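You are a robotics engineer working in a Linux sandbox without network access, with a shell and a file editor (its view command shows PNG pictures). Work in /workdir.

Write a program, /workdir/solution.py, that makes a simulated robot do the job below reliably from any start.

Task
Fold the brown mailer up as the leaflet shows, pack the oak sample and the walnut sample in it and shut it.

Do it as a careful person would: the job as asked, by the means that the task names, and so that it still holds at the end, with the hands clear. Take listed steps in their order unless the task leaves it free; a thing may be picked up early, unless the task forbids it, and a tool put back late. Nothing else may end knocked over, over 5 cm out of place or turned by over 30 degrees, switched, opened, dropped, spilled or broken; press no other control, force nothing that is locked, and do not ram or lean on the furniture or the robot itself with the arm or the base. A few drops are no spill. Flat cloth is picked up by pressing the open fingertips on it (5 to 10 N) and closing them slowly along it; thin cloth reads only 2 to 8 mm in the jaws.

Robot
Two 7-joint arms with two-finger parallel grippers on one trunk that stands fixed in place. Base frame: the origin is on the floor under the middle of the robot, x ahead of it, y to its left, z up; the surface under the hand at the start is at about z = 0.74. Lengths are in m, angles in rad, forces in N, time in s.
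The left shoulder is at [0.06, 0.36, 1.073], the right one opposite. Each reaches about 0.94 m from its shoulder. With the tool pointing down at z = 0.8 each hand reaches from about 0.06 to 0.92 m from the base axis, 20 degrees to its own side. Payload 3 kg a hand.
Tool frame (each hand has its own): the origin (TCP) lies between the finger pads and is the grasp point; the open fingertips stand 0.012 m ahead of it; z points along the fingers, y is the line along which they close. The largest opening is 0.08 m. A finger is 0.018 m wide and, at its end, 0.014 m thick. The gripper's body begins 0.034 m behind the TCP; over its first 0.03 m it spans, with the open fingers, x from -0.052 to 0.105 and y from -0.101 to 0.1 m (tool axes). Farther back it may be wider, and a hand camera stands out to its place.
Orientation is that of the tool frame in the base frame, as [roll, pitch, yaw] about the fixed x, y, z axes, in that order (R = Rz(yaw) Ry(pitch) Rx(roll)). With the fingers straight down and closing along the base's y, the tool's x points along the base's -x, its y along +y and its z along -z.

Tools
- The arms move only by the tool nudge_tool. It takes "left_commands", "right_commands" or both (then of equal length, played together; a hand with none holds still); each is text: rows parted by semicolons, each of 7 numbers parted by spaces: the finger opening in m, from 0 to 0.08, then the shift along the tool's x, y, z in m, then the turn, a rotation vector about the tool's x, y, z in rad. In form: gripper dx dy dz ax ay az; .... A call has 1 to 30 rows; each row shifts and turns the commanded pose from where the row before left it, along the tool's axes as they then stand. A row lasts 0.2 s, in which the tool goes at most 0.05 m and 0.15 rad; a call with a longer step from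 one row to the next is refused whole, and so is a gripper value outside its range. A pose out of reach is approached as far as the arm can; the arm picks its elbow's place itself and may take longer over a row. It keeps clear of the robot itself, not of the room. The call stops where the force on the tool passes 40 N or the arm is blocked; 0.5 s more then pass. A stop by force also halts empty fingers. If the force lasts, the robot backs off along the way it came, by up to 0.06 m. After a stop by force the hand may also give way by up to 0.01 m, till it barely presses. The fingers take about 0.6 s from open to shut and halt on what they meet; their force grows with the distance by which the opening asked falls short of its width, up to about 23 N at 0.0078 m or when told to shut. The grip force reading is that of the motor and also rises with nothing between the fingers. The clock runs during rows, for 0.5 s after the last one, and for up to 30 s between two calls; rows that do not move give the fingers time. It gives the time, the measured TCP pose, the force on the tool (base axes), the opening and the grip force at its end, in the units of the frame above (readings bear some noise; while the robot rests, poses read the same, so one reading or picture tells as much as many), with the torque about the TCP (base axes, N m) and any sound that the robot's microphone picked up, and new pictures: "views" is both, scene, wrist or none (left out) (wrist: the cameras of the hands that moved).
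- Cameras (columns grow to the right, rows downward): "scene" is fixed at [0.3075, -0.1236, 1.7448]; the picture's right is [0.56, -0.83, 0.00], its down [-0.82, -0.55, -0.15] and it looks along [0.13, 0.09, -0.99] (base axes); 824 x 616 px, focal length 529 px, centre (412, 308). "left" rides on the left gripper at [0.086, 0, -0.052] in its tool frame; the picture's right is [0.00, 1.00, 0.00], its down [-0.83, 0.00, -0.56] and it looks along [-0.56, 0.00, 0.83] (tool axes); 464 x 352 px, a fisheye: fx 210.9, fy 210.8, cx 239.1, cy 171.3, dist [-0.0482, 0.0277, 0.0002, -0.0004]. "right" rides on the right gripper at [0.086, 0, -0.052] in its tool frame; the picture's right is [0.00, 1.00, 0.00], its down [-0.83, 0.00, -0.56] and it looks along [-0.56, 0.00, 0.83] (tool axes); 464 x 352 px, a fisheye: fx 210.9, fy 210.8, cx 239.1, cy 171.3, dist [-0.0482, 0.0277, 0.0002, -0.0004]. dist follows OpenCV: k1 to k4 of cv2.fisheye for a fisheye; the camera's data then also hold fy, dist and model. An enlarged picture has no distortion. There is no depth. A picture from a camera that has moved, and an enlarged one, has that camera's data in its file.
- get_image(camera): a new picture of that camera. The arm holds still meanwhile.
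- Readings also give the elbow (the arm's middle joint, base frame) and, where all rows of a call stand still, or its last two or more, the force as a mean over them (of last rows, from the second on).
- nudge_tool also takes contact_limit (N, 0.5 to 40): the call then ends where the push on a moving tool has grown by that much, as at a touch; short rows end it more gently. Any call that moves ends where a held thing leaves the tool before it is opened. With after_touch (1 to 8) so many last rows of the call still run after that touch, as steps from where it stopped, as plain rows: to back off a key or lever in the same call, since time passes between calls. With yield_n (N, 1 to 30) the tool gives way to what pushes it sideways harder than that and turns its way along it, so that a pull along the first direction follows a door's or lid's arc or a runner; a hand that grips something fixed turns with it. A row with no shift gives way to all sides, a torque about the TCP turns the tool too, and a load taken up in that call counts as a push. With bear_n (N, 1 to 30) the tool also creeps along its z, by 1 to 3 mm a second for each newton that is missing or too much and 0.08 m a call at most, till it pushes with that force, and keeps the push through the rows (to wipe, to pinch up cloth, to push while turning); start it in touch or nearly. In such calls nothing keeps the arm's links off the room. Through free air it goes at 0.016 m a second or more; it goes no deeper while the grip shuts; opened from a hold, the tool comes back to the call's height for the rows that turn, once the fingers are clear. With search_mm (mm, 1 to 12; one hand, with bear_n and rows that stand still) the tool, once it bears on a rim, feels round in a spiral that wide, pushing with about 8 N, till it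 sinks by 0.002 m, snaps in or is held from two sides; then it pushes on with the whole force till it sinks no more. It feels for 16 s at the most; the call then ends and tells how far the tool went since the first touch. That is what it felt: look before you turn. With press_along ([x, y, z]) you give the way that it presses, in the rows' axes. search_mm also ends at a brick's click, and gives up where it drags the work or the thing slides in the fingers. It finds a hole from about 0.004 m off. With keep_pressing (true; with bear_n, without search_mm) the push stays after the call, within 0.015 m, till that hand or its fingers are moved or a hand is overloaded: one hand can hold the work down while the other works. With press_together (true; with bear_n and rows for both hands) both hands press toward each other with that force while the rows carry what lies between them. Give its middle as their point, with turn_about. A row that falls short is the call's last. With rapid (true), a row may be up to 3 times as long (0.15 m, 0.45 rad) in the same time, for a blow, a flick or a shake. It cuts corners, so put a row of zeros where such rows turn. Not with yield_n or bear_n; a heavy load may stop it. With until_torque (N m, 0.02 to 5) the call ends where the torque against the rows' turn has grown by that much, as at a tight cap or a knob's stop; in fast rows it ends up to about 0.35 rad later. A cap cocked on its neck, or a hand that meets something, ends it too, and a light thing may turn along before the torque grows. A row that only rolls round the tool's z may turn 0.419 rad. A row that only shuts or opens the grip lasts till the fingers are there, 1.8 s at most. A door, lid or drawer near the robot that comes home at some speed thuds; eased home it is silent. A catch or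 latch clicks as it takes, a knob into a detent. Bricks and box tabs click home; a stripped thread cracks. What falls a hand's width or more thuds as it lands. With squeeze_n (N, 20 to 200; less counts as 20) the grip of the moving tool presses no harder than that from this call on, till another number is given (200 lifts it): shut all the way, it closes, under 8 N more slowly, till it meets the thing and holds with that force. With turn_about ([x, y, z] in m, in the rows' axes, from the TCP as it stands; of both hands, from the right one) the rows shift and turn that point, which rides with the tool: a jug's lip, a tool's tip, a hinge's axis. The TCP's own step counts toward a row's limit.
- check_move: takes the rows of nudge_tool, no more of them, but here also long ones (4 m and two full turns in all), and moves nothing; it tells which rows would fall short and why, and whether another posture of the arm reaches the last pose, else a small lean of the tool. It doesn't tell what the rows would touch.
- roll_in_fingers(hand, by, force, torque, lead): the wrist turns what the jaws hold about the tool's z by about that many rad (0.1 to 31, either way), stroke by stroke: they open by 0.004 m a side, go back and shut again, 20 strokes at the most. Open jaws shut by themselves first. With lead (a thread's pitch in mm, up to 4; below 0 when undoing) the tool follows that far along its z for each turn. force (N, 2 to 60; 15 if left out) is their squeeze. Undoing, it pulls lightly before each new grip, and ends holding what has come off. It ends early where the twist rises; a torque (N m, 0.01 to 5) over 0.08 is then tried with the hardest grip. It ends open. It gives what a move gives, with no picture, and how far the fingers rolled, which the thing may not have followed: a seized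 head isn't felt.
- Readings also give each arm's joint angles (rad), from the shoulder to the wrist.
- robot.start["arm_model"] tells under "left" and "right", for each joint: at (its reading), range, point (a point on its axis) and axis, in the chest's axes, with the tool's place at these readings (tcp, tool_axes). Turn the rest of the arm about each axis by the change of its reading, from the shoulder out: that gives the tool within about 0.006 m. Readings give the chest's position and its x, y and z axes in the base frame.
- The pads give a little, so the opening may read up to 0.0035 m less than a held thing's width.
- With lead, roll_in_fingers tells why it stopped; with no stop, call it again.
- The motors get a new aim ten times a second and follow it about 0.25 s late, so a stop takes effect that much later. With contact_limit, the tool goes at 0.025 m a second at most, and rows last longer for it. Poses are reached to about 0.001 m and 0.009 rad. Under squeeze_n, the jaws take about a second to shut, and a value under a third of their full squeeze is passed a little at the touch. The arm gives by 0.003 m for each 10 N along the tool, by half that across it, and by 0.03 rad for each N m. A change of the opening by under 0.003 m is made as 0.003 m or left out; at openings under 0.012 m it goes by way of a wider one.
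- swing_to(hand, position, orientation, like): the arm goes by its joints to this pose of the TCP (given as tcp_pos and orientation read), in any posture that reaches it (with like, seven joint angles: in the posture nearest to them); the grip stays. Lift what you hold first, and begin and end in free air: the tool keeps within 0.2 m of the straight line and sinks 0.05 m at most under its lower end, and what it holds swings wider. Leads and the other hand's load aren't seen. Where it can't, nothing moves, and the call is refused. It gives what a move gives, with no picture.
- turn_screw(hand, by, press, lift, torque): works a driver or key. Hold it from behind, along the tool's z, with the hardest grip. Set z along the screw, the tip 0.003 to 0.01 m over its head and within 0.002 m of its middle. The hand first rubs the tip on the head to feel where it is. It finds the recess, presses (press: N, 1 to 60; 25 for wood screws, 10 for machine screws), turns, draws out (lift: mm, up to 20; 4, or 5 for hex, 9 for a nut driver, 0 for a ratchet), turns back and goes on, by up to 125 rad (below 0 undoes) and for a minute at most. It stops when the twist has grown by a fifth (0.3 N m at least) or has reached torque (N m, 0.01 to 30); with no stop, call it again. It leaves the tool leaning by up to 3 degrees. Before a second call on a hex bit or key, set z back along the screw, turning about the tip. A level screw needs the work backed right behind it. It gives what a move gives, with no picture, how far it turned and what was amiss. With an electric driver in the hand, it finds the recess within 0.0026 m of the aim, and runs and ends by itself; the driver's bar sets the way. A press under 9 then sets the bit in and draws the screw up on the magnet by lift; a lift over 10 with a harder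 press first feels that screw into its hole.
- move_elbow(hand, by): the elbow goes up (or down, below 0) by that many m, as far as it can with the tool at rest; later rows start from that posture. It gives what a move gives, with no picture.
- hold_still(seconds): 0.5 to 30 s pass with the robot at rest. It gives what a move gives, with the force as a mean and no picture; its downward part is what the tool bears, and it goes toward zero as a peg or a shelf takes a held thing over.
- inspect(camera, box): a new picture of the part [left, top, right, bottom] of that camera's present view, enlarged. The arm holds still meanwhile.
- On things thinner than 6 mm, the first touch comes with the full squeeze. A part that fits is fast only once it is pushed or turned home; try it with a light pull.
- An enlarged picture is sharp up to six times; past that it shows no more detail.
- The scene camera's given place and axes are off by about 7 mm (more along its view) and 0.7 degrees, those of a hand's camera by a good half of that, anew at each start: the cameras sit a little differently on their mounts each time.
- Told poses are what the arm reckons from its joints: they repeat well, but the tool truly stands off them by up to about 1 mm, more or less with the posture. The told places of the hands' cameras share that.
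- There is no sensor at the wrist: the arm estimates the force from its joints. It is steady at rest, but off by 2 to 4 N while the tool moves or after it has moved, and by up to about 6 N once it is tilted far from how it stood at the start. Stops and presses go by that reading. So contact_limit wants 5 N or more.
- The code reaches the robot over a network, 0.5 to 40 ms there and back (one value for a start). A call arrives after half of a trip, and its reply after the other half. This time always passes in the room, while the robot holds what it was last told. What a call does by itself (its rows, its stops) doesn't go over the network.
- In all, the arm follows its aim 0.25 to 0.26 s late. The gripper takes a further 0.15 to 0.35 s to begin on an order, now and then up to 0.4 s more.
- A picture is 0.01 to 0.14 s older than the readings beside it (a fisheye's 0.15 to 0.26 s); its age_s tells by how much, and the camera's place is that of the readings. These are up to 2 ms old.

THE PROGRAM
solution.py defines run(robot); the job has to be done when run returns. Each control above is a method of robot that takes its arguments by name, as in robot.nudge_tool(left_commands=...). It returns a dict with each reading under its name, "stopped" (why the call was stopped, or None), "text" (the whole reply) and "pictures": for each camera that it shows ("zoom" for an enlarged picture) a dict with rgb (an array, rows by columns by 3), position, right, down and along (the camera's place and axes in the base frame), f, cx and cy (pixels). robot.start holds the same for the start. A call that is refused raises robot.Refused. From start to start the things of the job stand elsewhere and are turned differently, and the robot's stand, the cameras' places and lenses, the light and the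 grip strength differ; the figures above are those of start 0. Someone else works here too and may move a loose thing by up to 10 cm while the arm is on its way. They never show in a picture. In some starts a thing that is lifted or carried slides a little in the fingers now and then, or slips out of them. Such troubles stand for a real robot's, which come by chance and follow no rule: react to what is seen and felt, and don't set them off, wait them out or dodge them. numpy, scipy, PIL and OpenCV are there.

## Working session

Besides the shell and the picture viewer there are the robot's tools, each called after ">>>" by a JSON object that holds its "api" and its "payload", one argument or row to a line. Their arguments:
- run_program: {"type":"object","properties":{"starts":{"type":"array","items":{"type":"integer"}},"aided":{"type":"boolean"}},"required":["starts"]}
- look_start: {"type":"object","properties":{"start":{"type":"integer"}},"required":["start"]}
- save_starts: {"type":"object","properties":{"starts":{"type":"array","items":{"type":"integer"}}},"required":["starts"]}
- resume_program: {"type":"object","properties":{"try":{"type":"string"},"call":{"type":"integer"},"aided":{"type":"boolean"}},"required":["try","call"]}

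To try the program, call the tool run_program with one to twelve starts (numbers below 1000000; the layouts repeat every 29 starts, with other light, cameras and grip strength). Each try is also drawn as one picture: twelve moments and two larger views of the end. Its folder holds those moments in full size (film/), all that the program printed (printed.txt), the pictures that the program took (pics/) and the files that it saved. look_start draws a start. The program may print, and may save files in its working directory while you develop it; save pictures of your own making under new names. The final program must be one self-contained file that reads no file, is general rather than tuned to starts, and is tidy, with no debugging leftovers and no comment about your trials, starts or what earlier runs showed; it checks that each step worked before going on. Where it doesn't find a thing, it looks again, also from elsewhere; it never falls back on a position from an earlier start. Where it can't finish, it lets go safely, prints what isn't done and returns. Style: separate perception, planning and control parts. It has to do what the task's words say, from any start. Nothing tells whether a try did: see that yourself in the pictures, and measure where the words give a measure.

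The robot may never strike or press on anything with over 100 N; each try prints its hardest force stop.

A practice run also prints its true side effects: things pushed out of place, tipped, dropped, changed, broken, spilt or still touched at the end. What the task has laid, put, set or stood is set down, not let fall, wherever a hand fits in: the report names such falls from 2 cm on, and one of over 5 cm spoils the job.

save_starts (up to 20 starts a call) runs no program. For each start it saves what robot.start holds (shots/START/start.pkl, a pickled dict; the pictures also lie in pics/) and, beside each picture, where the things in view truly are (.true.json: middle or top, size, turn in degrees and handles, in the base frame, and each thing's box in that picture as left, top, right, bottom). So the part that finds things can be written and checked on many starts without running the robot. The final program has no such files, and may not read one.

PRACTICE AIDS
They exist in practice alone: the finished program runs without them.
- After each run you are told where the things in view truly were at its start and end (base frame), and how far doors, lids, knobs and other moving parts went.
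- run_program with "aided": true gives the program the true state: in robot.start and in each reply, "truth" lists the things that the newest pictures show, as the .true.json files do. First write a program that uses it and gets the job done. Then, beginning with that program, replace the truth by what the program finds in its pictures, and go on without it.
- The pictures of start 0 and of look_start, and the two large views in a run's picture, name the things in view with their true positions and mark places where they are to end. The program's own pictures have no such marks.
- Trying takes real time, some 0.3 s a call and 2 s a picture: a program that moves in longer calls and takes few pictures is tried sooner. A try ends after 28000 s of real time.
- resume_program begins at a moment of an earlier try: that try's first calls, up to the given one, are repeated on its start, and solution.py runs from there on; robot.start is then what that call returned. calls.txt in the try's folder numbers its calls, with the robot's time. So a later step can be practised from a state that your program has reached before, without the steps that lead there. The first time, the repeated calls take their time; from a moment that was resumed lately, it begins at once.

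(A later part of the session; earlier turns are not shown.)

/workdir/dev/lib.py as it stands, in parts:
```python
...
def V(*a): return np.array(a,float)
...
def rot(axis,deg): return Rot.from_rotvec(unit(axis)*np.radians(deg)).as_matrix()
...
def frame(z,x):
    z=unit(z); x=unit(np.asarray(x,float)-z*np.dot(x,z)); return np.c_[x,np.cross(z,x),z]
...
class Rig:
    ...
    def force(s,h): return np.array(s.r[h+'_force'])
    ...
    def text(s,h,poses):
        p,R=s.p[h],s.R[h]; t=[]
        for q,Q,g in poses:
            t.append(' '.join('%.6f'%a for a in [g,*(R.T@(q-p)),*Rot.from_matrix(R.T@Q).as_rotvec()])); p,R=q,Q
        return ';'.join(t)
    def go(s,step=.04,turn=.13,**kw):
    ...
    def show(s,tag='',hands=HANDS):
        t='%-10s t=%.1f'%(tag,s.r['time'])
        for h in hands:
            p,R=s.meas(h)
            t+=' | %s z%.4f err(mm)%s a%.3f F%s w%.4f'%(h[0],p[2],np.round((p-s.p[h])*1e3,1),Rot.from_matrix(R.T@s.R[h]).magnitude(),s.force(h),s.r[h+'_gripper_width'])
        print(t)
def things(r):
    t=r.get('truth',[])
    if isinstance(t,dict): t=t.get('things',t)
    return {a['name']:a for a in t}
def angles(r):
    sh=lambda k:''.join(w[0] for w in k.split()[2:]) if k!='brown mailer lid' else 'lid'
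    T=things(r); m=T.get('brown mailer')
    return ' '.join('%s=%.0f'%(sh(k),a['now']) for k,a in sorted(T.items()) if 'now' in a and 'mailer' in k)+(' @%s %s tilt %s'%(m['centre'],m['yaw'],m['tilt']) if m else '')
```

>>> {"api": "run_program", "payload": {
  "starts": [10],
  "aided": true
}}

```text
start 10: the program ran to its end; ended at 26 s after 25 calls; force stops 0; side effects: none; picture: runs/004_start10/film.png
truly, at the start (base frame, m): brown mailer middle [0.418, 0.173, 0.741], turned -87.0 degrees; oak sample middle [0.544, -0.087, 0.748], turned -79.0 degrees; brown mailer inside top [0.422, 0.173, 0.743], turned -87.0 degrees; walnut sample middle [0.442, -0.185, 0.748], turned 109.0 degrees; brown mailer left back ear middle [0.497, 0.292, 0.741], turned to 0.0 degrees (shut 90.0, open 0.0); brown mailer left lid wing middle [0.585, 0.287, 0.741], turned to 0.0 degrees (shut 90.0, open 0.0); brown mailer left outer wall middle [0.411, 0.297, 0.741], turned to -0.0 degrees (shut 90.0, open 0.0); brown mailer left wall top middle [0.409, 0.331, 0.741], turned to 0.0 degrees (shut 90.0, open 0.0); brown mailer back wall middle [0.505, 0.178, 0.741], turned to -0.0 degrees (shut 90.0, open 0.0); brown mailer lid middle [0.59, 0.182, 0.741], turned to -0.0 degrees (shut 90.0, open 0.0); brown mailer left inner wall middle [0.408, 0.364, 0.741], turned to 0.0 degrees (shut 90.0, open 0.0); end bracket middle [0.525, -0.338, 0.757], turned 5.0 degrees; brown mailer tuck flap middle [0.672, 0.187, 0.741], turned to -0.0 degrees (shut 90.0, open 0.0); brown mailer left front ear middle [0.326, 0.283, 0.741], turned to -0.0 degrees (shut 90.0, open 0.0); brown mailer right inner wall middle [0.429, -0.018, 0.741], turned to 0.0 degrees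 (shut 90.0, open 0.0); red sanding drum middle [0.543, 0.543, 0.75], turned 90.0 degrees
truly, at the end (base frame, m): brown mailer middle [0.418, 0.173, 0.741], turned -87.0 degrees; oak sample middle [0.544, -0.087, 0.748], turned -79.0 degrees; brown mailer inside top [0.422, 0.173, 0.743], turned -87.0 degrees; walnut sample middle [0.442, -0.185, 0.748], turned 109.0 degrees; brown mailer right inner wall middle [0.429, -0.018, 0.742], turned to -0.0 degrees (shut 90.0, open 0.0); brown mailer right outer wall middle [0.425, 0.049, 0.742], turned to 0.0 degrees (shut 90.0, open 0.0); brown mailer right back ear middle [0.51, 0.063, 0.742], turned to 0.0 degrees (shut 90.0, open 0.0); brown mailer right wall top middle [0.427, 0.015, 0.742], turned to -0.0 degrees (shut 90.0, open 0.0); brown mailer back wall middle [0.505, 0.178, 0.741], turned to -0.0 degrees (shut 90.0, open 0.0); brown mailer right front ear middle [0.339, 0.053, 0.742], turned to -0.0 degrees (shut 90.0, open 0.0); brown mailer front wall middle [0.332, 0.168, 0.742], turned to 0.0 degrees (shut 90.0, open 0.0); brown mailer right lid wing middle [0.597, 0.078, 0.742], turned to 0.0 degrees (shut 90.0, open 0.0); brown mailer lid middle [0.59, 0.182, 0.742], turned to 0.0 degrees (shut 90.0, open 0.0); brown mailer left back ear middle [0.497, 0.292, 0.742], turned to 0.0 degrees (shut 90.0, open 0.0); brown mailer left outer wall middle [0.411, 0.297, 0.742], turned to 0.0 degrees (shut 90.0, open 0.0); brown mailer left front ear middle [0.326, 0.283, 0.742], turned to 0.0 degrees (shut 90.0, open 0.0)
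truly, parts that move: brown mailer left back ear turns from 90 (shut) to 0 (open) degrees: 0 at the start, 0 to 0 on the way, 0 at the end; brown mailer left lid wing turns from 90 (shut) to 0 (open) degrees: 0 at the start, 0 to 0 on the way, 0 at the end; brown mailer left outer wall turns from 90 (shut) to 0 (open) degrees: -0 at the start, -0 to -0 on the way, 0 at the end; brown mailer left wall top turns from 90 (shut) to 0 (open) degrees: 0 at the start, 0 to 0 on the way, -0 at the end; brown mailer back wall turns from 90 (shut) to 0 (open) degrees: -0 at the start, -0 to -0 on the way, -0 at the end; brown mailer lid turns from 90 (shut) to 0 (open) degrees: -0 at the start, -0 to -0 on the way, 0 at the end; brown mailer left inner wall turns from 90 (shut) to 0 (open) degrees: 0 at the start, 0 to 0 on the way, -0 at the end; brown mailer tuck flap turns from 90 (shut) to 0 (open) degrees: -0 at the start, -0 to -0 on the way, -0 at the end
  t=8.4 | l z0.7523 err(mm)[0.9 0.1 1.9] a0.001 F[-4.   0.5  7.2] w0.0000
dz-0.003   t=9.1 | l z0.7523 err(mm)[0.8 0.1 2.9] a0.001 F[-5.   0.2  9.2] w0.0000
dz-0.003   t=9.8 | l z0.7523 err(mm)[0.8 0.1 2.9] a0.001 F[-4.9  0.4  9.5] w0.0000
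dz0.003    t=10.5 | l z0.7554 err(mm)[-0.3  0.2  0. ] a0.000 F[-1.9  0.   1.4] w0.0000
card0.005  t=13.1 | l z0.7572 err(mm)[ 0.1 -0.3 -0.2] a0.000 F[0.  0.  1.5] w0.0000
card0.003  t=13.8 | l z0.7554 err(mm)[-0.2 -0.3  0. ] a0.000 F[-1.2  0.4  1.5] w0.0000
card0.002  t=14.5 | l z0.7552 err(mm)[-0.2 -0.3  0.8] a0.000 F[-1.5  0.8  4.3] w0.0000
card0.001  t=15.2 | l z0.7552 err(mm)[-0.2 -0.3  1.8] a0.000 F[-2.6  1.4  7.4] w0.0000
card0.000  t=15.9 | l z0.7552 err(mm)[-0.2 -0.3  2.8] a0.000 F[-3.1  1.4 10.2] w0.0000
card-0.001 t=16.7 | l z0.7552 err(mm)[-0.2 -0.3  3.8] a0.000 F[-4.   2.  12.9] w0.0000
card-0.002 t=17.4 | l z0.7551 err(mm)[-0.2 -0.3  4.7] a0.001 F[-4.8  2.6 15.8] w0.0000
card0.005  t=18.1 | l z0.7572 err(mm)[ 0.   0.7 -0.2] a0.000 F[-1.1  1.1  0.9] w0.0000
look       t=23.0 | l z0.8499 err(mm)[ 0.3  0.5 -0.1] a0.001 F[-1.4  0.   0.6] w0.0200 | r z0.8499 err(mm)[ 0.  -0.8 -0.1] a0.007 F[ 1.  -1.   0.5] w0.0000
time: 23.0
left_tcp_pos: [0.4503, 0.1005, 0.8499]
left_orientation: [3.142, -0.001, -3.141]
left_force: [-1.4, 0.0, 0.6]
left_ft_torque: [-0.09, -0.19, 0.02]
left_gripper_width: 0.02
left_finger_force: 0.1
left_joint angles: [0.595, 0.19, -0.009, 2.505, 0.009, 0.449, 0.581]
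left_elbow: [0.1769, 0.282, 1.368]
right_tcp_pos: [0.45, -0.0608, 0.8499]
right_orientation: [-3.131, -1.278, 1.555]
right_force: [1.0, -1.0, 0.5]
right_ft_torque: [0.03, 0.02, -0.1]
right_gripper_width: 0.0
right_finger_force: 26.4
right_joint angles: [0.138, 0.394, 0.194, 2.461, 1.778, 1.129, 0.284]
right_elbow: [0.2518, -0.317, 1.3338]
right joints allow a turn about the tool's z of: [1.745, -3.84]
chest position: [-0.0002, -0.0002, 1.073]
chest axes: [[1.0, 0.0, 0.0], [0.0, 1.0, 0.0], [0.0, 0.0, 1.0]]
bw=-0 fw=0 lbe=0 lfe=0 low=0 lid=0 rbe=0 rfe=-0 riw=-0 rlw=0 row=0 rwt=-0 @[0.418, 0.173, 0.741] -87.0 tilt 0 ['brown mailer', 'oak sample', 'brown mailer inside', 'walnut sample', 'brown mailer right inner wall', 'brown mailer right outer wall', 'brown mailer right back ear', 'brown mailer right wall top', 'brown mailer back wall', 'brown mailer right front ear', 'brown mailer front wall', 'brown mailer right lid wing', 'brown mailer lid', 'brown mailer left back ear', 'brown mailer left outer wall', 'brown mailer left front ear']
```

```bash
cd /workdir; head -30 runs/004_start10/printed.txt; ls runs/004_start10/pics; cat > dev/mont.py <<'E'
import sys,glob
from PIL import Image, ImageDraw
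# usage: mont.py run pattern [cols] [width] [first] [last]
run=sorted(glob.glob('/workdir/runs/%s*'%sys.argv[1]))[-1] if sys.argv[1]!='last' else sorted(glob.glob('/workdir/runs/*'),key=lambda s:int(s.split('/')[-1].split('_')[0]))[-1]
fs=sorted(f for p in sys.argv[2].split(',') for f in glob.glob(run+'/'+p))
cols=int(sys.argv[3]) if len(sys.argv)>3 else 3; w=int(sys.argv[4]) if len(sys.argv)>4 else 520
if len(sys.argv)>5: fs=fs[int(sys.argv[5]):int(sys.argv[6]) if len(sys.argv)>6 else None]
h=w*3//4; W=Image.new('RGB',(w*cols,h*((len(fs)+cols-1)//cols)))
for i,f in enumerate(fs):
    im=Image.open(f).convert('RGB').resize((w,h),Image.LANCZOS); ImageDraw.Draw(im).text((3,3),f.split('/')[-1],fill=(255,255,0)); W.paste(im,(w*(i%cols),h*(i//cols)))
W.save('/tmp/m.png'); print(run,len(fs))
E
python3 dev/mont.py last 'pics/*zoom.png,pics/00[1-9]*right.png' 2 700
```

```text
<class 'list'> bw=-0 lbe=0 lfe=-0 liw=0 llw=0 low=-0 lwt=0 lid=-0 riw=0 tf=-0 @[0.418, 0.173, 0.741] -87.0 tilt 0 ['brown mailer', 'oak sample', 'brown mailer inside', 'walnut sample', 'brown mailer left back ear', 'brown mailer left lid wing', 'brown mailer left outer wall', 'brown mailer left wall top', 'brown mailer back wall', 'brown mailer lid', 'brown mailer left inner wall', 'end bracket', 'brown mailer tuck flap', 'brown mailer left front ear', 'brown mailer right inner wall', 'red sanding drum']
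a          t=1.8 | l z0.9001 err(mm)[-0.8  0.   0.1] a0.002 F[0.3 0.  1. ] w0.0000 | r z0.9500 err(mm)[ 0.1 -0.7  0. ] a0.003 F[-0.4  0.8  1.5] w0.0000
b          t=3.3 | l z0.7650 err(mm)[-0.3 -0.4  0. ] a0.005 F[-2.6  2.   1.8] w0.0000 | r z0.9503 err(mm)[ 0.1 -0.4  0.3] a0.003 F[ 0.2 -0.2  1.7] w0.0000
STOP stopped in row 9 (left hand): the force on the tool changed by as much as was asked; the commanded pose now lies on the row's line, as far along as the tool got
table      t=5.5 | l z0.7524 err(mm)[0. 0. 0.] a0.000 F[-2.5  0.2  2.5] w0.0000 | r z0.9502 err(mm)[ 0.3 -0.3  0.2] a0.003 F[ 1.  -0.6  1.2] w0.0000
time: 5.5
left_tcp_pos: [0.5495, 0.3896, 0.7524]
left_orientation: [3.142, -0.001, -3.141]
left_force: [-2.5, 0.2, 2.5]
left_ft_torque: [-0.17, -0.2, 0.03]
left_gripper_width: 0.0
left_finger_force: 25.3
left_joint angles: [-0.042, 0.504, -0.014, 2.379, 0.026, 0.26, -0.08]
left_elbow: [0.2849, 0.371
dz0.002    t=6.2 | l z0.7547 err(mm)[-0.2  0.1  0.3] a0.000 F[-2.3 -0.2  1.3] w0.0000
dz-0.000   t=6.9 | l z0.7524 err(mm)[0.8 0.  0. ] a0.000 F[-2.3  0.7  1.5] w0.0000
dz-0.001   t=7.7 | l z0.7523 err(mm)[0.9 0.1 0.9] a0.000 F[-2.9  0.4  3.9] w0.0000
dz-0.002   t=8.4 | l z0.7523 err(mm)[0.9 0.1 1.9] a0.001 F[-4.   0.5  7.2] w0.0000
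dz-0.003   t=9.1 | l z0.7523 err(mm)[0.8 0.1 2.9] a0.001 F[-5.   0.2  9.2] w0.0000
dz-0.003   t=9.8 | l z0.7523 err(mm)[0.8 0.1 2.9] a0.001 F[-4.9  0.4  9.5] w0.0000
dz0.003    t=10.5 | l z0.7554 err(mm)[-0.3  0.2  0. ] a0.000 F[-1.9  0.   1.4] w0.0000
card0.005  t=13.1 | l z0.7572 err(mm)[ 0.1 -0.3 -0.2] a0.000 F[0.  0.  1.5] w0.0000
card0.003  t=13.8 | l z0.7554 err(mm)[-0.2 -0.3  0. ] a0.000 F[-1.2  0.4  1.5] w0.0000
card0.002  t=14.5 | l z0.7552 err(mm)[-0.2 -0.3  0.8] a0.000 F[-1.5  0.8  4.3] w0.0000
card0.001  t=15.2 | l z0.7552 err(mm)[-0.2 -0.3  1.8] a0.000 F[-2.6  1.4  7.4] w0.0000
card0.000  t=15.9 | l z0.7552 err(mm)[-0.2 -0.3  2.8] a0.000 F[-3.1  1.4 10.2] w0.0000
card-0.001 t=16.7 | l z0.7552 err(mm)[-0.2 -0.3  3.8] a0.000 F[-4.   2.  12.9] w0.0000
card-0.002 t=17.4 | l z0.7551 err(mm)[-0.2 -0.3  4.7] a0.001 F[-4.8  2.6 15.8] w0.0000
card0.005  t=18.1 | l z0.7572 err(mm)[ 0.   0.7 -0.2] a0.000 F[-1.1  1.1  0.9] w0.0000
look       t=23.0 | l z0.8499 err(mm)[ 0.3  0.5 -0.1] a0.001 F[-1.4  0.   0.6] w0.0200 | r z0.8499 err(mm)[ 0.  -0.8 -0.1] a0.007 F[ 1.  -1.   0.5] w0.0000
000_left.json
000_left.png
000_right.json
000_right.png
000_scene.json
000_scene.png
024_right.json
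024_right.png
024_scene.json
024_scene.png
025_zoom.json
025_zoom.png
026_zoom.json
026_zoom.png
027_left.json
027_left.png
028_zoom.json
028_zoom.png
/workdir/runs/004_start10 3
```

View /tmp/m.png

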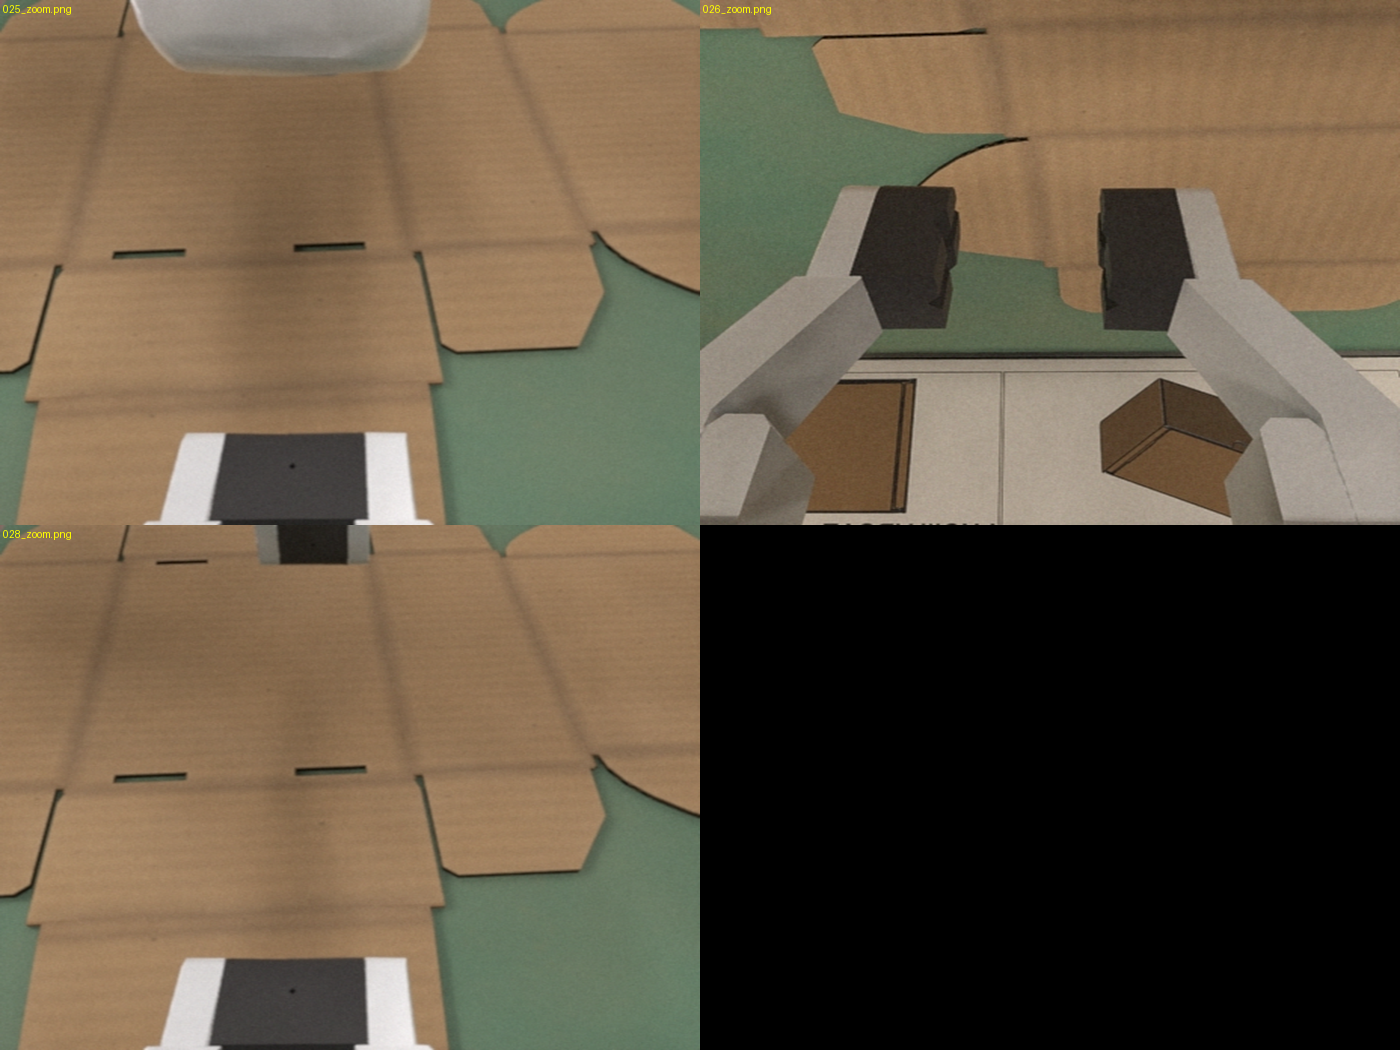

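```bash
cd /workdir; cat >> dev/lib.py <<'E'
class Box:
    """blank frame in mm; poses given by the fingertip face centre"""
    def __init__(s,c,yaw,z=.7403):
        s.o=V(c[0],c[1],z); s.R=rot(Z,yaw); s.yaw=yaw
    def pt(s,*p): return s.o+s.R@(np.array(p,float).ravel()*1e-3)
    def pose(s,tip,R,g=None):
        R=s.R@R; return (s.pt(*tip)-R[:,2]*.012,R,None if g is None else g*1e-3)
    def loc(s,p): return s.R.T@(np.asarray(p)-s.o)*1e3
def box_from_truth(r):
    T=things(r); c=np.array(T['brown mailer']['centre']); yaw=T['brown mailer']['yaw']
    return Box(c,yaw)
def sd(a): return np.sin(np.radians(a))
def cd(a): return np.cos(np.radians(a))
E
cat > solution.py <<'E'
import sys; sys.path.insert(0,'/workdir/dev')
from lib import *
def run(robot):
    g=Rig(robot); B=Box((.418,.173),-86.8)
    RL=frame(-Z,-X); RR=frame(-Z,X)
    def st(t): g.show(t); print('     ',angles(g.r))
    g.go(left=[B.pose((-240,0,100),RL,0),B.pose((-240,0,10),RL)],right=[B.pose((60,0,100),RR,0),B.pose((60,0,10),RR)])
    g.go(left=[B.pose((-235,0,.5),RL)],right=[B.pose((60,0,-1),RR)],step=.004); st('down')
    g.go(left=[B.pose((-220,0,.5),RL)],step=.002,contact_limit=5,views='both'); st('edge')
    e=B.loc(g.p['left']); print(e)
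    L=-e[0]-9-93.3
    def at(a,k=0.): return B.pose((-93.3-9-(L-k)*cd(a),0,.5+(L-k)*sd(a)),RL)
    g.go(left=[at(0,.5),at(2,.5),at(4,.5)],views='both'); st('4')
    g.go(left=[at(a,.7) for a in (7,10,13,16)],views='both'); st('16')
    g.go(left=[at(a,1) for a in (20,25,30,35)],views='both'); st('35')
    g.go(left=[at(a,3) for a in (40,45,50,55,60)],views='both'); st('60')
    g.go(left=[B.pose((-240,0,110),RL)],views='both'); st('rel')
    robot.hold_still(seconds=5); g.go(left=[None],views='both'); st('rel5')
E
```

```text
(no output)
```

>>> {"api": "run_program", "payload": {
  "starts": [10],
  "aided": true
}}

```text
start 10: the program ran to its end; ended at 19 s after 10 calls; force stops 0; side effects: mailer is still touched; picture: runs/005_start10/film.png
truly, at the start (base frame, m): brown mailer middle [0.418, 0.173, 0.741], turned -87.0 degrees; oak sample middle [0.544, -0.087, 0.748], turned -79.0 degrees; brown mailer inside top [0.422, 0.173, 0.743], turned -87.0 degrees; walnut sample middle [0.442, -0.185, 0.748], turned 109.0 degrees; brown mailer left back ear middle [0.497, 0.292, 0.741], turned to 0.0 degrees (shut 90.0, open 0.0); brown mailer left lid wing middle [0.585, 0.287, 0.741], turned to 0.0 degrees (shut 90.0, open 0.0); brown mailer left outer wall middle [0.411, 0.297, 0.741], turned to -0.0 degrees (shut 90.0, open 0.0); brown mailer left wall top middle [0.409, 0.331, 0.741], turned to 0.0 degrees (shut 90.0, open 0.0); brown mailer back wall middle [0.505, 0.178, 0.741], turned to -0.0 degrees (shut 90.0, open 0.0); brown mailer lid middle [0.59, 0.182, 0.741], turned to -0.0 degrees (shut 90.0, open 0.0); brown mailer left inner wall middle [0.408, 0.364, 0.741], turned to 0.0 degrees (shut 90.0, open 0.0);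 end bracket middle [0.525, -0.338, 0.757], turned 5.0 degrees; brown mailer tuck flap middle [0.672, 0.187, 0.741], turned to -0.0 degrees (shut 90.0, open 0.0); brown mailer left front ear middle [0.326, 0.283, 0.741], turned to -0.0 degrees (shut 90.0, open 0.0); brown mailer right inner wall middle [0.429, -0.018, 0.741], turned to 0.0 degrees (shut 90.0, open 0.0); red sanding drum middle [0.543, 0.543, 0.75], turned 90.0 degrees
truly, at the end (base frame, m): brown mailer middle [0.419, 0.173, 0.742], turned -87.0 degrees; oak sample middle [0.544, -0.087, 0.748], turned -79.0 degrees; brown mailer inside top [0.423, 0.173, 0.743], turned -87.0 degrees; walnut sample middle [0.442, -0.185, 0.748], turned 109.0 degrees; brown mailer right outer wall middle [0.426, 0.049, 0.742], turned to 0.0 degrees (shut 90.0, open 0.0); brown mailer right wall top middle [0.428, 0.015, 0.742], turned to -0.0 degrees (shut 90.0, open 0.0); brown mailer right front ear middle [0.34, 0.053, 0.742], turned to 0.0 degrees (shut 90.0, open 0.0); brown mailer right back ear middle [0.511, 0.063, 0.742], turned to 0.0 degrees (shut 90.0, open 0.0); brown mailer front wall middle [0.332, 0.168, 0.742], turned to 0.0 degrees (shut 90.0, open 0.0); brown mailer back wall middle [0.506, 0.177, 0.741], turned to -0.0 degrees (shut 90.0, open 0.0); brown mailer left inner wall middle [0.408, 0.363, 0.742], turned to 0.0 degrees (shut 90.0, open 0.0); brown mailer right inner wall middle [0.429, -0.018, 0.742], turned to -0.0 degrees (shut 90.0, open 0.0); brown mailer left wall top middle [0.41, 0.33, 0.742], turned to 0.0 degrees (shut 90.0, open 0.0); brown mailer left outer wall middle [0.412, 0.296, 0.742], turned to 0.0 degrees (shut 90.0, open 0.0); brown mailer right lid wing middle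 [0.598, 0.078, 0.742], turned to 0.0 degrees (shut 90.0, open 0.0); brown mailer lid middle [0.591, 0.182, 0.742], turned to 0.0 degrees (shut 90.0, open 0.0)
truly, parts that move: brown mailer left back ear turns from 90 (shut) to 0 (open) degrees: 0 at the start, 0 to 0 on the way, 0 at the end; brown mailer left lid wing turns from 90 (shut) to 0 (open) degrees: 0 at the start, 0 to 0 on the way, 0 at the end; brown mailer left outer wall turns from 90 (shut) to 0 (open) degrees: -0 at the start, -0 to -0 on the way, 0 at the end; brown mailer left wall top turns from 90 (shut) to 0 (open) degrees: 0 at the start, 0 to 0 on the way, 0 at the end; brown mailer back wall turns from 90 (shut) to 0 (open) degrees: -0 at the start, -0 to -0 on the way, -0 at the end; brown mailer lid turns from 90 (shut) to 0 (open) degrees: -0 at the start, -0 to -0 on the way, 0 at the end; brown mailer left inner wall turns from 90 (shut) to 0 (open) degrees: 0 at the start, 0 to 0 on the way, 0 at the end; brown mailer tuck flap turns from 90 (shut) to 0 (open) degrees: -0 at the start, -0 to -0 on the way, -0 at the end
down       t=4.9 | l z0.7528 err(mm)[-0.4 -0.1  0. ] a0.004 F[-1.3  0.4  2.4] w0.0000 | r z0.7550 err(mm)[-0.1  0.3  3.7] a0.004 F[-0.4 -1.7  8.9] w0.0000
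      bw=-0 fw=0 lbe=0 lfe=0 liw=-0 low=0 lwt=-0 rbe=0 rfe=0 riw=-0 row=0 rwt=-0 @[0.418, 0.173, 0.741] -87.0 tilt 0
STOP stopped in row 5 (left hand): the force on the tool changed by as much as was asked; the commanded pose now lies on the row's line, as far along as the tool got
edge       t=6.5 | l z0.7527 err(mm)[0. 0. 0.] a0.000 F[-0.9 -0.3  1.8] w0.0000 | r z0.7551 err(mm)[0.1 0.3 3.8] a0.002 F[1.1 0.4 1.2] w0.0000
      bw=-0 fw=0 lbe=0 lfe=0 liw=0 low=0 lwt=0 rbe=0 rfe=0 riw=-0 row=0 rwt=-0 @[0.419, 0.172, 0.742] -87.0 tilt 0
[-229.0579   -0.0137   12.4   ]
4          t=7.6 | l z0.7612 err(mm)[-0.6  0.  -0.4] a0.004 F[-2.   0.2  1.1] w0.0000 | r z0.7551 err(mm)[-0.   0.2  3.8] a0.003 F[0.7 0.  1. ] w0.0000
      bw=-0 fw=0 lbe=0 lfe=0 liw=0 low=0 lwt=0 rbe=0 rfe=0 riw=-0 row=0 rwt=-0 @[0.419, 0.172, 0.742] -87.0 tilt 0
16         t=8.9 | l z0.7870 err(mm)[-0.4 -0.6 -0.5] a0.004 F[-2.1  0.7  1.2] w0.0000 | r z0.7552 err(mm)[-0.   0.2  3.9] a0.002 F[ 0.9 -0.3  0.7] w0.0000
      bw=-0 fw=0 lbe=0 lfe=0 liw=0 low=0 lwt=0 rbe=0 rfe=0 riw=-0 row=0 rwt=-0 @[0.419, 0.172, 0.742] -87.0 tilt 0
35         t=10.3 | l z0.8243 err(mm)[-0.5  0.1 -0.6] a0.006 F[-0.8  0.4 -0.1] w0.0000 | r z0.7551 err(mm)[-0.   0.2  3.8] a0.002 F[ 0.9 -0.1  0.9] w0.0000
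      bw=-0 fw=0 lbe=0 lfe=0 liw=0 low=0 lwt=0 rbe=0 rfe=0 riw=-0 row=0 rwt=-0 @[0.419, 0.172, 0.742] -87.0 tilt 0
60         t=11.8 | l z0.8598 err(mm)[-0.   0.1 -0.2] a0.006 F[-1.9  1.5  0.4] w0.0000 | r z0.7551 err(mm)[-0.   0.3  3.8] a0.002 F[0.8 0.4 1.2] w0.0000
      bw=-0 fw=0 lbe=0 lfe=0 liw=0 low=0 lwt=0 rbe=0 rfe=0 riw=-0 row=0 rwt=-0 @[0.419, 0.173, 0.742] -87.0 tilt 0
rel        t=12.8 | l z0.8628 err(mm)[ 0.1 -0.6  0.5] a0.006 F[-2.4 -0.6  1.8] w0.0000 | r z0.7551 err(mm)[0.1 0.1 3.8] a0.004 F[0.6 0.  0.9] w0.0000
      bw=-0 fw=0 liw=0 low=0 lwt=0 lid=0 rbe=0 rfe=0 riw=-0 rlw=0 row=0 rwt=-0 @[0.419, 0.173, 0.741] -87.0 tilt 0
rel5       t=19.0 | l z0.8627 err(mm)[ 0.1 -0.5  0.4] a0.004 F[-2.1 -0.1  2.1] w0.0000 | r z0.7551 err(mm)[0.1 0.1 3.8] a0.002 F[0.4 0.2 0.8] w0.0000
      bw=-0 fw=0 liw=0 low=0 lwt=0 lid=0 rbe=0 rfe=0 riw=-0 rlw=0 row=0 rwt=-0 @[0.419, 0.173, 0.742] -87.0 tilt 0
```

```bash
cd /workdir; cat > solution.py <<'E'
import sys; sys.path.insert(0,'/workdir/dev')
from lib import *
def run(robot):
    g=Rig(robot); B=Box((.418,.173),-86.8)
    RL=frame(-Z,-X); RR=frame(-Z,X)
    def st(t): g.show(t); print('     ',angles(g.r))
    g.go(left=[B.pose((-240,0,100),RL,0),B.pose((-240,0,10),RL)],right=[B.pose((60,0,100),RR,0),B.pose((60,0,10),RR)])
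    g.go(left=[B.pose((-235,0,.5),RL)],right=[B.pose((60,0,-1),RR)],step=.004); g.show('down')
    g.go(left=[B.pose((-234,0,.5),RL)],step=.004); g.show('leftonly')
    g.go(right=[None]*3,bear_n=12,keep_pressing=True); g.show('press')
    g.go(left=[B.pose((-220,0,.5),RL)],step=.002,contact_limit=5); st('edge')
    e=B.loc(g.p['left']); print(e)
    L=-e[0]-9-93.3
    def at(a,k=0.): return B.pose((-93.3-9-(L-k)*cd(a),0,.5+(L-k)*sd(a)),RL)
    g.go(left=[at(0,.7)]); g.show('0')
    g.go(left=[at(2,.8),at(4,.8)]); st('4')
    g.go(left=[at(a,.9) for a in (7,10,13,16)],views='both'); st('16')
    g.go(left=[at(a,1) for a in (20,25,30,35)]); st('35')
    g.go(left=[at(a,3) for a in (40,45,50,55,60)],views='both'); st('60')
    g.go(left=[B.pose((-240,0,110),RL)],views='both'); st('rel')
    robot.hold_still(seconds=5); g.go(left=[None]); st('rel5')
E
```

```text
(no output)
```

>>> {"api": "run_program", "payload": {
  "starts": [10],
  "aided": true
}}

```text
start 10: the program ran to its end; ended at 21 s after 13 calls; force stops 0; side effects: mailer is still touched; picture: runs/006_start10/film.png
truly, at the start (base frame, m): brown mailer middle [0.418, 0.173, 0.741], turned -87.0 degrees; oak sample middle [0.544, -0.087, 0.748], turned -79.0 degrees; brown mailer inside top [0.422, 0.173, 0.743], turned -87.0 degrees; walnut sample middle [0.442, -0.185, 0.748], turned 109.0 degrees; brown mailer left back ear middle [0.497, 0.292, 0.741], turned to 0.0 degrees (shut 90.0, open 0.0); brown mailer left lid wing middle [0.585, 0.287, 0.741], turned to 0.0 degrees (shut 90.0, open 0.0); brown mailer left outer wall middle [0.411, 0.297, 0.741], turned to -0.0 degrees (shut 90.0, open 0.0); brown mailer left wall top middle [0.409, 0.331, 0.741],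 turned to 0.0 degrees (shut 90.0, open 0.0); brown mailer back wall middle [0.505, 0.178, 0.741], turned to -0.0 degrees (shut 90.0, open 0.0); brown mailer lid middle [0.59, 0.182, 0.741], turned to -0.0 degrees (shut 90.0, open 0.0); brown mailer left inner wall middle [0.408, 0.364, 0.741], turned to 0.0 degrees (shut 90.0, open 0.0); end bracket middle [0.525, -0.338, 0.757], turned 5.0 degrees; brown mailer tuck flap middle [0.672, 0.187, 0.741], turned to -0.0 degrees (shut 90.0, open 0.0); brown mailer left front ear middle [0.326, 0.283, 0.741], turned to -0.0 degrees (shut 90.0, open 0.0); brown mailer right inner wall middle [0.429, -0.018, 0.741], turned to 0.0 degrees (shut 90.0, open 0.0); red sanding drum middle [0.543, 0.543, 0.75], turned 90.0 degrees
truly, at the end (base frame, m): brown mailer middle [0.419, 0.173, 0.741], turned -87.0 degrees; oak sample middle [0.544, -0.087, 0.748], turned -79.0 degrees; brown mailer inside top [0.423, 0.173, 0.743], turned -87.0 degrees; walnut sample middle [0.442, -0.185, 0.748], turned 109.0 degrees; brown mailer right outer wall middle [0.426, 0.049, 0.742], turned to 0.0 degrees (shut 90.0, open 0.0); brown mailer right wall top middle [0.428, 0.015, 0.742], turned to -0.0 degrees (shut 90.0, open 0.0); brown mailer right back ear middle [0.511, 0.063, 0.742], turned to 0.0 degrees (shut 90.0, open 0.0); brown mailer right front ear middle [0.34, 0.054, 0.742], turned to 0.0 degrees (shut 90.0, open 0.0); brown mailer back wall middle [0.506, 0.178, 0.741], turned to -0.0 degrees (shut 90.0, open 0.0); brown mailer front wall middle [0.333, 0.168, 0.742], turned to 0.0 degrees (shut 90.0, open 0.0); brown mailer left inner wall middle [0.409, 0.364, 0.743], turned to 0.1 degrees (shut 90.0, open 0.0); brown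 mailer right inner wall middle [0.429, -0.018, 0.742], turned to -0.0 degrees (shut 90.0, open 0.0); brown mailer left wall top middle [0.411, 0.331, 0.742], turned to 0.2 degrees (shut 90.0, open 0.0); brown mailer left outer wall middle [0.412, 0.297, 0.742], turned to 0.8 degrees (shut 90.0, open 0.0); brown mailer right lid wing middle [0.598, 0.078, 0.742], turned to 0.0 degrees (shut 90.0, open 0.0); brown mailer lid middle [0.591, 0.182, 0.741], turned to -0.0 degrees (shut 90.0, open 0.0)
truly, parts that move: brown mailer left back ear turns from 90 (shut) to 0 (open) degrees: 0 at the start, 0 to 0 on the way, 0 at the end; brown mailer left lid wing turns from 90 (shut) to 0 (open) degrees: 0 at the start, 0 to 0 on the way, 0 at the end; brown mailer left outer wall turns from 90 (shut) to 0 (open) degrees: -0 at the start, -0 to 0.8 on the way, 0.8 at the end; brown mailer left wall top turns from 90 (shut) to 0 (open) degrees: 0 at the start, 0 to 0.2 on the way, 0.2 at the end; brown mailer back wall turns from 90 (shut) to 0 (open) degrees: -0 at the start, -0 to -0 on the way, -0 at the end; brown mailer lid turns from 90 (shut) to 0 (open) degrees: -0 at the start, -0 to -0 on the way, -0 at the end; brown mailer left inner wall turns from 90 (shut) to 0 (open) degrees: 0 at the start, 0 to 0.1 on the way, 0.1 at the end; brown mailer tuck flap turns from 90 (shut) to 0 (open) degrees: -0 at the start, -0 to -0 on the way, -0 at the end
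  0.1  0.1] a0.003 F[-1.  0.  2.] w0.0000 | r z0.7550 err(mm)[0.3 0.9 3.7] a0.003 F[-0.1 -1.7 10.3] w0.0000
press      t=6.7 | l z0.7529 err(mm)[-0.4  0.2  0.1] a0.003 F[-1.  -0.2  1.8] w0.0000 | r z0.7549 err(mm)[0. 0. 0.] a0.000 F[-1.4 -1.6 12.8] w0.0000
STOP stopped in row 5 (left hand): the force on the tool changed by as much as was asked; the commanded pose now lies on the row's line, as far along as the tool got
edge       t=8.2 | l z0.7529 err(mm)[0. 0. 0.] a0.000 F[-1.9  0.   1.4] w0.0000 | r z0.7549 err(mm)[ 0.4 -0.4  0. ] a0.000 F[-0.8 -2.3 12.6] w0.0000
      bw=-0 fw=0 lbe=0 lfe=0 liw=0 low=0 lwt=0 rbe=0 rfe=0 riw=-0 row=0 rwt=-0 @[0.419, 0.173, 0.741] -87.0 tilt 0
[-229.2744   -0.302    12.6   ]
0          t=9.0 | l z0.7526 err(mm)[ 0.3  0.6 -0.2] a0.006 F[-1.2 -0.7  2.1] w0.0000 | r z0.7549 err(mm)[ 0.4 -0.4  0. ] a0.002 F[ 0.4 -0.7 12.1] w0.0000
4          t=9.9 | l z0.7613 err(mm)[-0.1 -0.5 -0.3] a0.006 F[-2.  -1.9  0.9] w0.0000 | r z0.7549 err(mm)[ 0.4 -0.4  0. ] a0.002 F[ 1.  -0.3 11. ] w0.0000
      bw=-0 fw=0 lbe=0 lfe=0 liw=0 low=1 lwt=0 rbe=0 rfe=0 riw=-0 row=0 rwt=-0 @[0.419, 0.173, 0.741] -87.0 tilt 0
16         t=11.3 | l z0.7876 err(mm)[-0.3  0.4  0. ] a0.006 F[-2.  -0.4  1. ] w0.0000 | r z0.7549 err(mm)[ 0.4 -0.4  0. ] a0.002 F[ 1.6 -0.2 10.6] w0.0000
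      bw=-0 fw=0 lbe=0 lfe=0 liw=0 low=1 lwt=0 rbe=0 rfe=0 riw=-0 row=0 rwt=-0 @[0.419, 0.173, 0.741] -87.0 tilt 0
35         t=12.7 | l z0.8244 err(mm)[-0.6  0.3 -0.7] a0.006 F[-1.1 -0.3  1.5] w0.0000 | r z0.7549 err(mm)[ 0.4 -0.4  0. ] a0.002 F[ 1.  -0.8 11.4] w0.0000
      bw=-0 fw=0 lbe=0 lfe=0 liw=0 low=1 lwt=0 rbe=0 rfe=0 riw=-0 row=0 rwt=-0 @[0.419, 0.173, 0.741] -87.0 tilt 0
60         t=14.2 | l z0.8596 err(mm)[-0.6  0.8 -0.6] a0.006 F[-1.9  1.   1.4] w0.0000 | r z0.7549 err(mm)[ 0.4 -0.4  0. ] a0.002 F[ 1.1 -0.7 11.3] w0.0000
      bw=-0 fw=0 lbe=0 lfe=0 liw=0 low=1 lwt=0 rbe=0 rfe=0 riw=-0 row=0 rwt=-0 @[0.419, 0.173, 0.741] -87.0 tilt 0
rel        t=15.1 | l z0.8624 err(mm)[-0.3  0.4  0.1] a0.008 F[-1.2 -2.4  1.4] w0.0000 | r z0.7549 err(mm)[ 0.4 -0.4  0. ] a0.002 F[ 0.8 -1.8 12.6] w0.0000
      bw=-0 fw=0 liw=0 low=1 lwt=0 lid=0 rbe=0 rfe=0 riw=-0 rlw=0 row=0 rwt=-0 @[0.419, 0.173, 0.741] -87.0 tilt 0
rel5       t=21.4 | l z0.8620 err(mm)[-0.4  0.2 -0.3] a0.006 F[-1.2 -1.9  1.5] w0.0000 | r z0.7549 err(mm)[ 0.4 -0.3  0. ] a0.002 F[ 0.5 -1.1 11.8] w0.0000
      bw=-0 fw=0 liw=0 low=1 lwt=0 lid=-0 rbe=0 rfe=0 riw=-0 rlw=0 row=0 rwt=-0 @[0.419, 0.173, 0.741] -87.0 tilt 0
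```

```bash
cd /workdir; cat > solution.py <<'E'
import sys; sys.path.insert(0,'/workdir/dev')
from lib import *
def run(robot):
    g=Rig(robot); B=Box((.418,.173),-86.8)
    RL=frame(-Z,-X); RR=frame(-Z,X)
    def st(t): g.show(t); print('     ',' '.join(a for a in angles(g.r).split() if a[0] in 'l@0'))
    g.go(left=[B.pose((-240,0,100),RL,0),B.pose((-240,0,10),RL)],right=[B.pose((60,0,100),RR,0),B.pose((60,0,10),RR)])
    g.go(left=[B.pose((-235,0,.5),RL)],right=[B.pose((60,0,-1),RR)],step=.004)
    g.go(right=[None]*3,bear_n=14,keep_pressing=True); g.show('press')
    L=127
    def at(a,k=0.): return B.pose((-93.3-9-(L-k)*cd(a),0,.5+(L-k)*sd(a)),RL)
    for k in (0,1,2,3): g.go(left=[at(0,k)]); g.show('k%d'%k)
    g.go(left=[at(1,3),at(2,3),at(4,3)]); st('4')
    g.go(left=[at(a,3) for a in (7,10,13,16)],views='both'); st('16')
    g.go(left=[at(a,3) for a in (20,25,30,35)]); st('35')
    g.go(left=[at(a,5) for a in (40,45,50,55,60)],views='both'); st('60')
    g.go(left=[B.pose((-240,0,110),RL)],views='both'); st('rel')
    robot.hold_still(seconds=5); g.go(left=[None]); st('rel5')
E
```

```text
(no output)
```

>>> {"api": "run_program", "payload": {
  "starts": [10],
  "aided": true
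}}

```text
start 10: the program ran to its end; ended at 21 s after 14 calls; force stops 0; side effects: mailer is still touched; picture: runs/007_start10/film.png
truly, at the start (base frame, m): brown mailer middle [0.418, 0.173, 0.741], turned -87.0 degrees; oak sample middle [0.544, -0.087, 0.748], turned -79.0 degrees; brown mailer inside top [0.422, 0.173, 0.743], turned -87.0 degrees; walnut sample middle [0.442, -0.185, 0.748], turned 109.0 degrees; brown mailer left back ear middle [0.497, 0.292, 0.741], turned to 0.0 degrees (shut 90.0, open 0.0); brown mailer left lid wing middle [0.585, 0.287, 0.741], turned to 0.0 degrees (shut 90.0, open 0.0); brown mailer left outer wall middle [0.411, 0.297, 0.741], turned to -0.0 degrees (shut 90.0, open 0.0); brown mailer left wall top middle [0.409, 0.331, 0.741], turned to 0.0 degrees (shut 90.0, open 0.0); brown mailer back wall middle [0.505, 0.178, 0.741], turned to -0.0 degrees (shut 90.0, open 0.0); brown mailer lid middle [0.59, 0.182, 0.741], turned to -0.0 degrees (shut 90.0, open 0.0); brown mailer left inner wall middle [0.408, 0.364, 0.741], turned to 0.0 degrees (shut 90.0, open 0.0); end bracket middle [0.525, -0.338, 0.757], turned 5.0 degrees; brown mailer tuck flap middle [0.672, 0.187, 0.741], turned to -0.0 degrees (shut 90.0, open 0.0); brown mailer left front ear middle [0.326, 0.283, 0.741], turned to -0.0 degrees (shut 90.0, open 0.0); brown mailer right inner wall middle [0.429, -0.018, 0.741], turned to 0.0 degrees (shut 90.0, open 0.0); red sanding drum middle [0.543, 0.543, 0.75], turned 90.0 degrees
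truly, at the end (base frame, m): brown mailer middle [0.419, 0.173, 0.741], turned -87.0 degrees; oak sample middle [0.544, -0.087, 0.748], turned -79.0 degrees; brown mailer inside top [0.423, 0.173, 0.743], turned -87.0 degrees; walnut sample middle [0.442, -0.185, 0.748], turned 109.0 degrees; brown mailer right outer wall middle [0.426, 0.049, 0.742], turned to 0.0 degrees (shut 90.0, open 0.0); brown mailer right wall top middle [0.428, 0.015, 0.742], turned to -0.0 degrees (shut 90.0, open 0.0); brown mailer right back ear middle [0.511, 0.063, 0.742], turned to 0.0 degrees (shut 90.0, open 0.0); brown mailer right front ear middle [0.34, 0.053, 0.742], turned to 0.0 degrees (shut 90.0, open 0.0); brown mailer front wall middle [0.332, 0.168, 0.742], turned to 0.0 degrees (shut 90.0, open 0.0); brown mailer back wall middle [0.506, 0.177, 0.741], turned to 0.0 degrees (shut 90.0, open 0.0); brown mailer left inner wall middle [0.408, 0.363, 0.743], turned to 1.3 degrees (shut 90.0, open 0.0); brown mailer right inner wall middle [0.43, -0.018, 0.742], turned to -0.0 degrees (shut 90.0, open 0.0); brown mailer left wall top middle [0.41, 0.33, 0.742], turned to 1.2 degrees (shut 90.0, open 0.0); brown mailer left outer wall middle [0.412, 0.296, 0.742], turned to 0.2 degrees (shut 90.0, open 0.0); brown mailer right lid wing middle [0.598, 0.078, 0.742], turned to 0.0 degrees (shut 90.0, open 0.0); brown mailer lid middle [0.591, 0.182, 0.741], turned to -0.0 degrees (shut 90.0, open 0.0)
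truly, parts that move: brown mailer left back ear turns from 90 (shut) to 0 (open) degrees: 0 at the start, 0 to 0 on the way, 0 at the end; brown mailer left lid wing turns from 90 (shut) to 0 (open) degrees: 0 at the start, 0 to 0 on the way, 0 at the end; brown mailer left outer wall turns from 90 (shut) to 0 (open) degrees: -0 at the start, -0 to 2.1 on the way, 0.2 at the end; brown mailer left wall top turns from 90 (shut) to 0 (open) degrees: 0 at the start, 0 to 1.6 on the way, 1.2 at the end; brown mailer back wall turns from 90 (shut) to 0 (open) degrees: -0 at the start, -0 to -0 on the way, 0 at the end; brown mailer lid turns from 90 (shut) to 0 (open) degrees: -0 at the start, -0 to -0 on the way, -0 at the end; brown mailer left inner wall turns from 90 (shut) to 0 (open) degrees: 0 at the start, 0 to 1.4 on the way, 1.3 at the end; brown mailer tuck flap turns from 90 (shut) to 0 (open) degrees: -0 at the start, -0 to -0 on the way, -0 at the end
press      t=6.0 | l z0.7530 err(mm)[-0.4 -0.3  0.2] a0.002 F[-1.7  0.5  2.4] w0.0000 | r z0.7549 err(mm)[0. 0. 0.] a0.000 F[-2.3 -2.  14.3] w0.0000
k0         t=6.7 | l z0.7528 err(mm)[-0.8  0.2  0. ] a0.002 F[-0.3  1.1  1.1] w0.0000 | r z0.7549 err(mm)[0. 0. 0.] a0.000 F[-2.3 -1.7 13.7] w0.0000
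k1         t=7.4 | l z0.7527 err(mm)[-0.1  0.8 -0.1] a0.002 F[-0.2  4.3  2.8] w0.0000 | r z0.7549 err(mm)[0.1 0.  0. ] a0.000 F[-2.1 -2.  14.2] w0.0000
k2         t=8.1 | l z0.7529 err(mm)[-0.2  1.7  0.1] a0.002 F[-0.5  7.3  1.1] w0.0000 | r z0.7549 err(mm)[0.1 0.  0. ] a0.000 F[-2.2 -2.2 14.1] w0.0000
k3         t=8.8 | l z0.7529 err(mm)[-0.3  1.8  0.1] a0.002 F[0.  8.2 1.1] w0.0000 | r z0.7550 err(mm)[ 0.4 -0.5  0.1] a0.003 F[-1.7 -2.9 14.2] w0.0000
4          t=9.9 | l z0.7615 err(mm)[-0.3  1.7  0.1] a0.002 F[0.3 5.7 0.5] w0.0000 | r z0.7549 err(mm)[ 0.5 -0.8  0. ] a0.003 F[-2.3 -3.1 14.3] w0.0000
      lbe=0 lfe=0 liw=1 low=2 lwt=2 @[0.419, 0.172, 0.741] 0
16         t=11.2 | l z0.7869 err(mm)[-0.5 -0.8 -0.1] a0.002 F[-1.5  0.3  1. ] w0.0000 | r z0.7549 err(mm)[ 0.6 -0.6  0. ] a0.002 F[-1.8 -2.4 14.3] w0.0000
      lbe=0 lfe=0 liw=1 low=0 lwt=1 @[0.419, 0.173, 0.741] 0
35         t=12.5 | l z0.8236 err(mm)[-0.6  0.3 -0.3] a0.002 F[-0.5  0.   1.8] w0.0000 | r z0.7549 err(mm)[ 0.7 -0.5  0. ] a0.002 F[-1.1 -2.1 13.4] w0.0000
      lbe=0 lfe=0 liw=1 low=0 lwt=1 @[0.419, 0.173, 0.741] 0
60         t=14.1 | l z0.8579 err(mm)[-0.4 -0.3 -0.6] a0.002 F[-2.2  1.5  0.8] w0.0000 | r z0.7549 err(mm)[ 0.7 -0.5  0. ] a0.002 F[-1.3 -2.4 13.9] w0.0000
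      lbe=0 lfe=0 liw=1 low=0 lwt=1 @[0.419, 0.173, 0.741] 0
rel        t=15.0 | l z0.8621 err(mm)[-1.  -0.2 -0.2] a0.005 F[-1.6 -0.3  1.3] w0.0000 | r z0.7549 err(mm)[ 0.7 -0.5  0. ] a0.002 F[-1.2 -3.2 14.5] w0.0000
      liw=1 low=0 lwt=1 lid=-0 @[0.419, 0.173, 0.741] 0
rel5       t=21.2 | l z0.8619 err(mm)[-0.9 -0.5 -0.4] a0.002 F[-1.1 -0.3  1.2] w0.0000 | r z0.7549 err(mm)[ 0.7 -0.4  0. ] a0.001 F[-1.5 -2.4 14. ] w0.0000
      liw=1 low=0 lwt=1 lid=-0 @[0.419, 0.173, 0.741] 0
```

```bash
cd /workdir; cat > solution.py <<'E'
import sys; sys.path.insert(0,'/workdir/dev')
from lib import *
def run(robot):
    g=Rig(robot); B=Box((.418,.173),-86.8)
    RL=frame(-Z,-X); RR=frame(-Z,X)
    def st(t,k=('liw','low','lwt')): print(t,g.force('left'),' '.join(a for a in angles(g.r).split() if a[:3] in k or a[0] in '@0'))
    g.go(left=[B.pose((-240,0,100),RL,0),B.pose((-240,0,10),RL)],right=[B.pose((60,0,100),RR,0),B.pose((60,0,10),RR)])
    g.go(left=[B.pose((-235,0,.5),RL)],right=[B.pose((60,0,-1),RR)],step=.004)
    g.go(right=[None]*3,bear_n=14,keep_pressing=True)
    L=62.5; H=157.5
    def at(a,k=0.): return B.pose((-H-9-(L-k)*cd(a),0,.5+(L-k)*sd(a)),RL)
    g.go(left=[at(0,0),at(0,2.5)]); st('k')
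    g.go(left=[at(a,2.5) for a in (2,4,7,10)]); st('10')
    g.go(left=[at(a,2.5) for a in (14,18,22,26,30)],views='both'); st('30')
    g.go(left=[at(a,4) for a in (35,40,45)]); st('45')
    g.go(left=[B.pose((-235,0,40),RL)],views='both'); st('rel')
    g.go(left=[B.pose((-235,0,10),RL),B.pose((-205,0,10),RL),B.pose((-185,0,30),RL),B.pose((-H-12,0,35),RL)],step=.01,views='both'); st('90')
    g.go(left=[B.pose((-235,0,40),RL)],views='both'); st('rel')
    g.go(left=[B.pose((-185,0,35),RL),B.pose((-H+20,0,35),RL)],step=.01,views='both'); st('135')
    g.go(left=[B.pose((-235,0,40),RL)],views='both'); st('rel')
    robot.hold_still(seconds=10); g.go(left=[None]); st('rel10')
E
```

```text
(no output)
```

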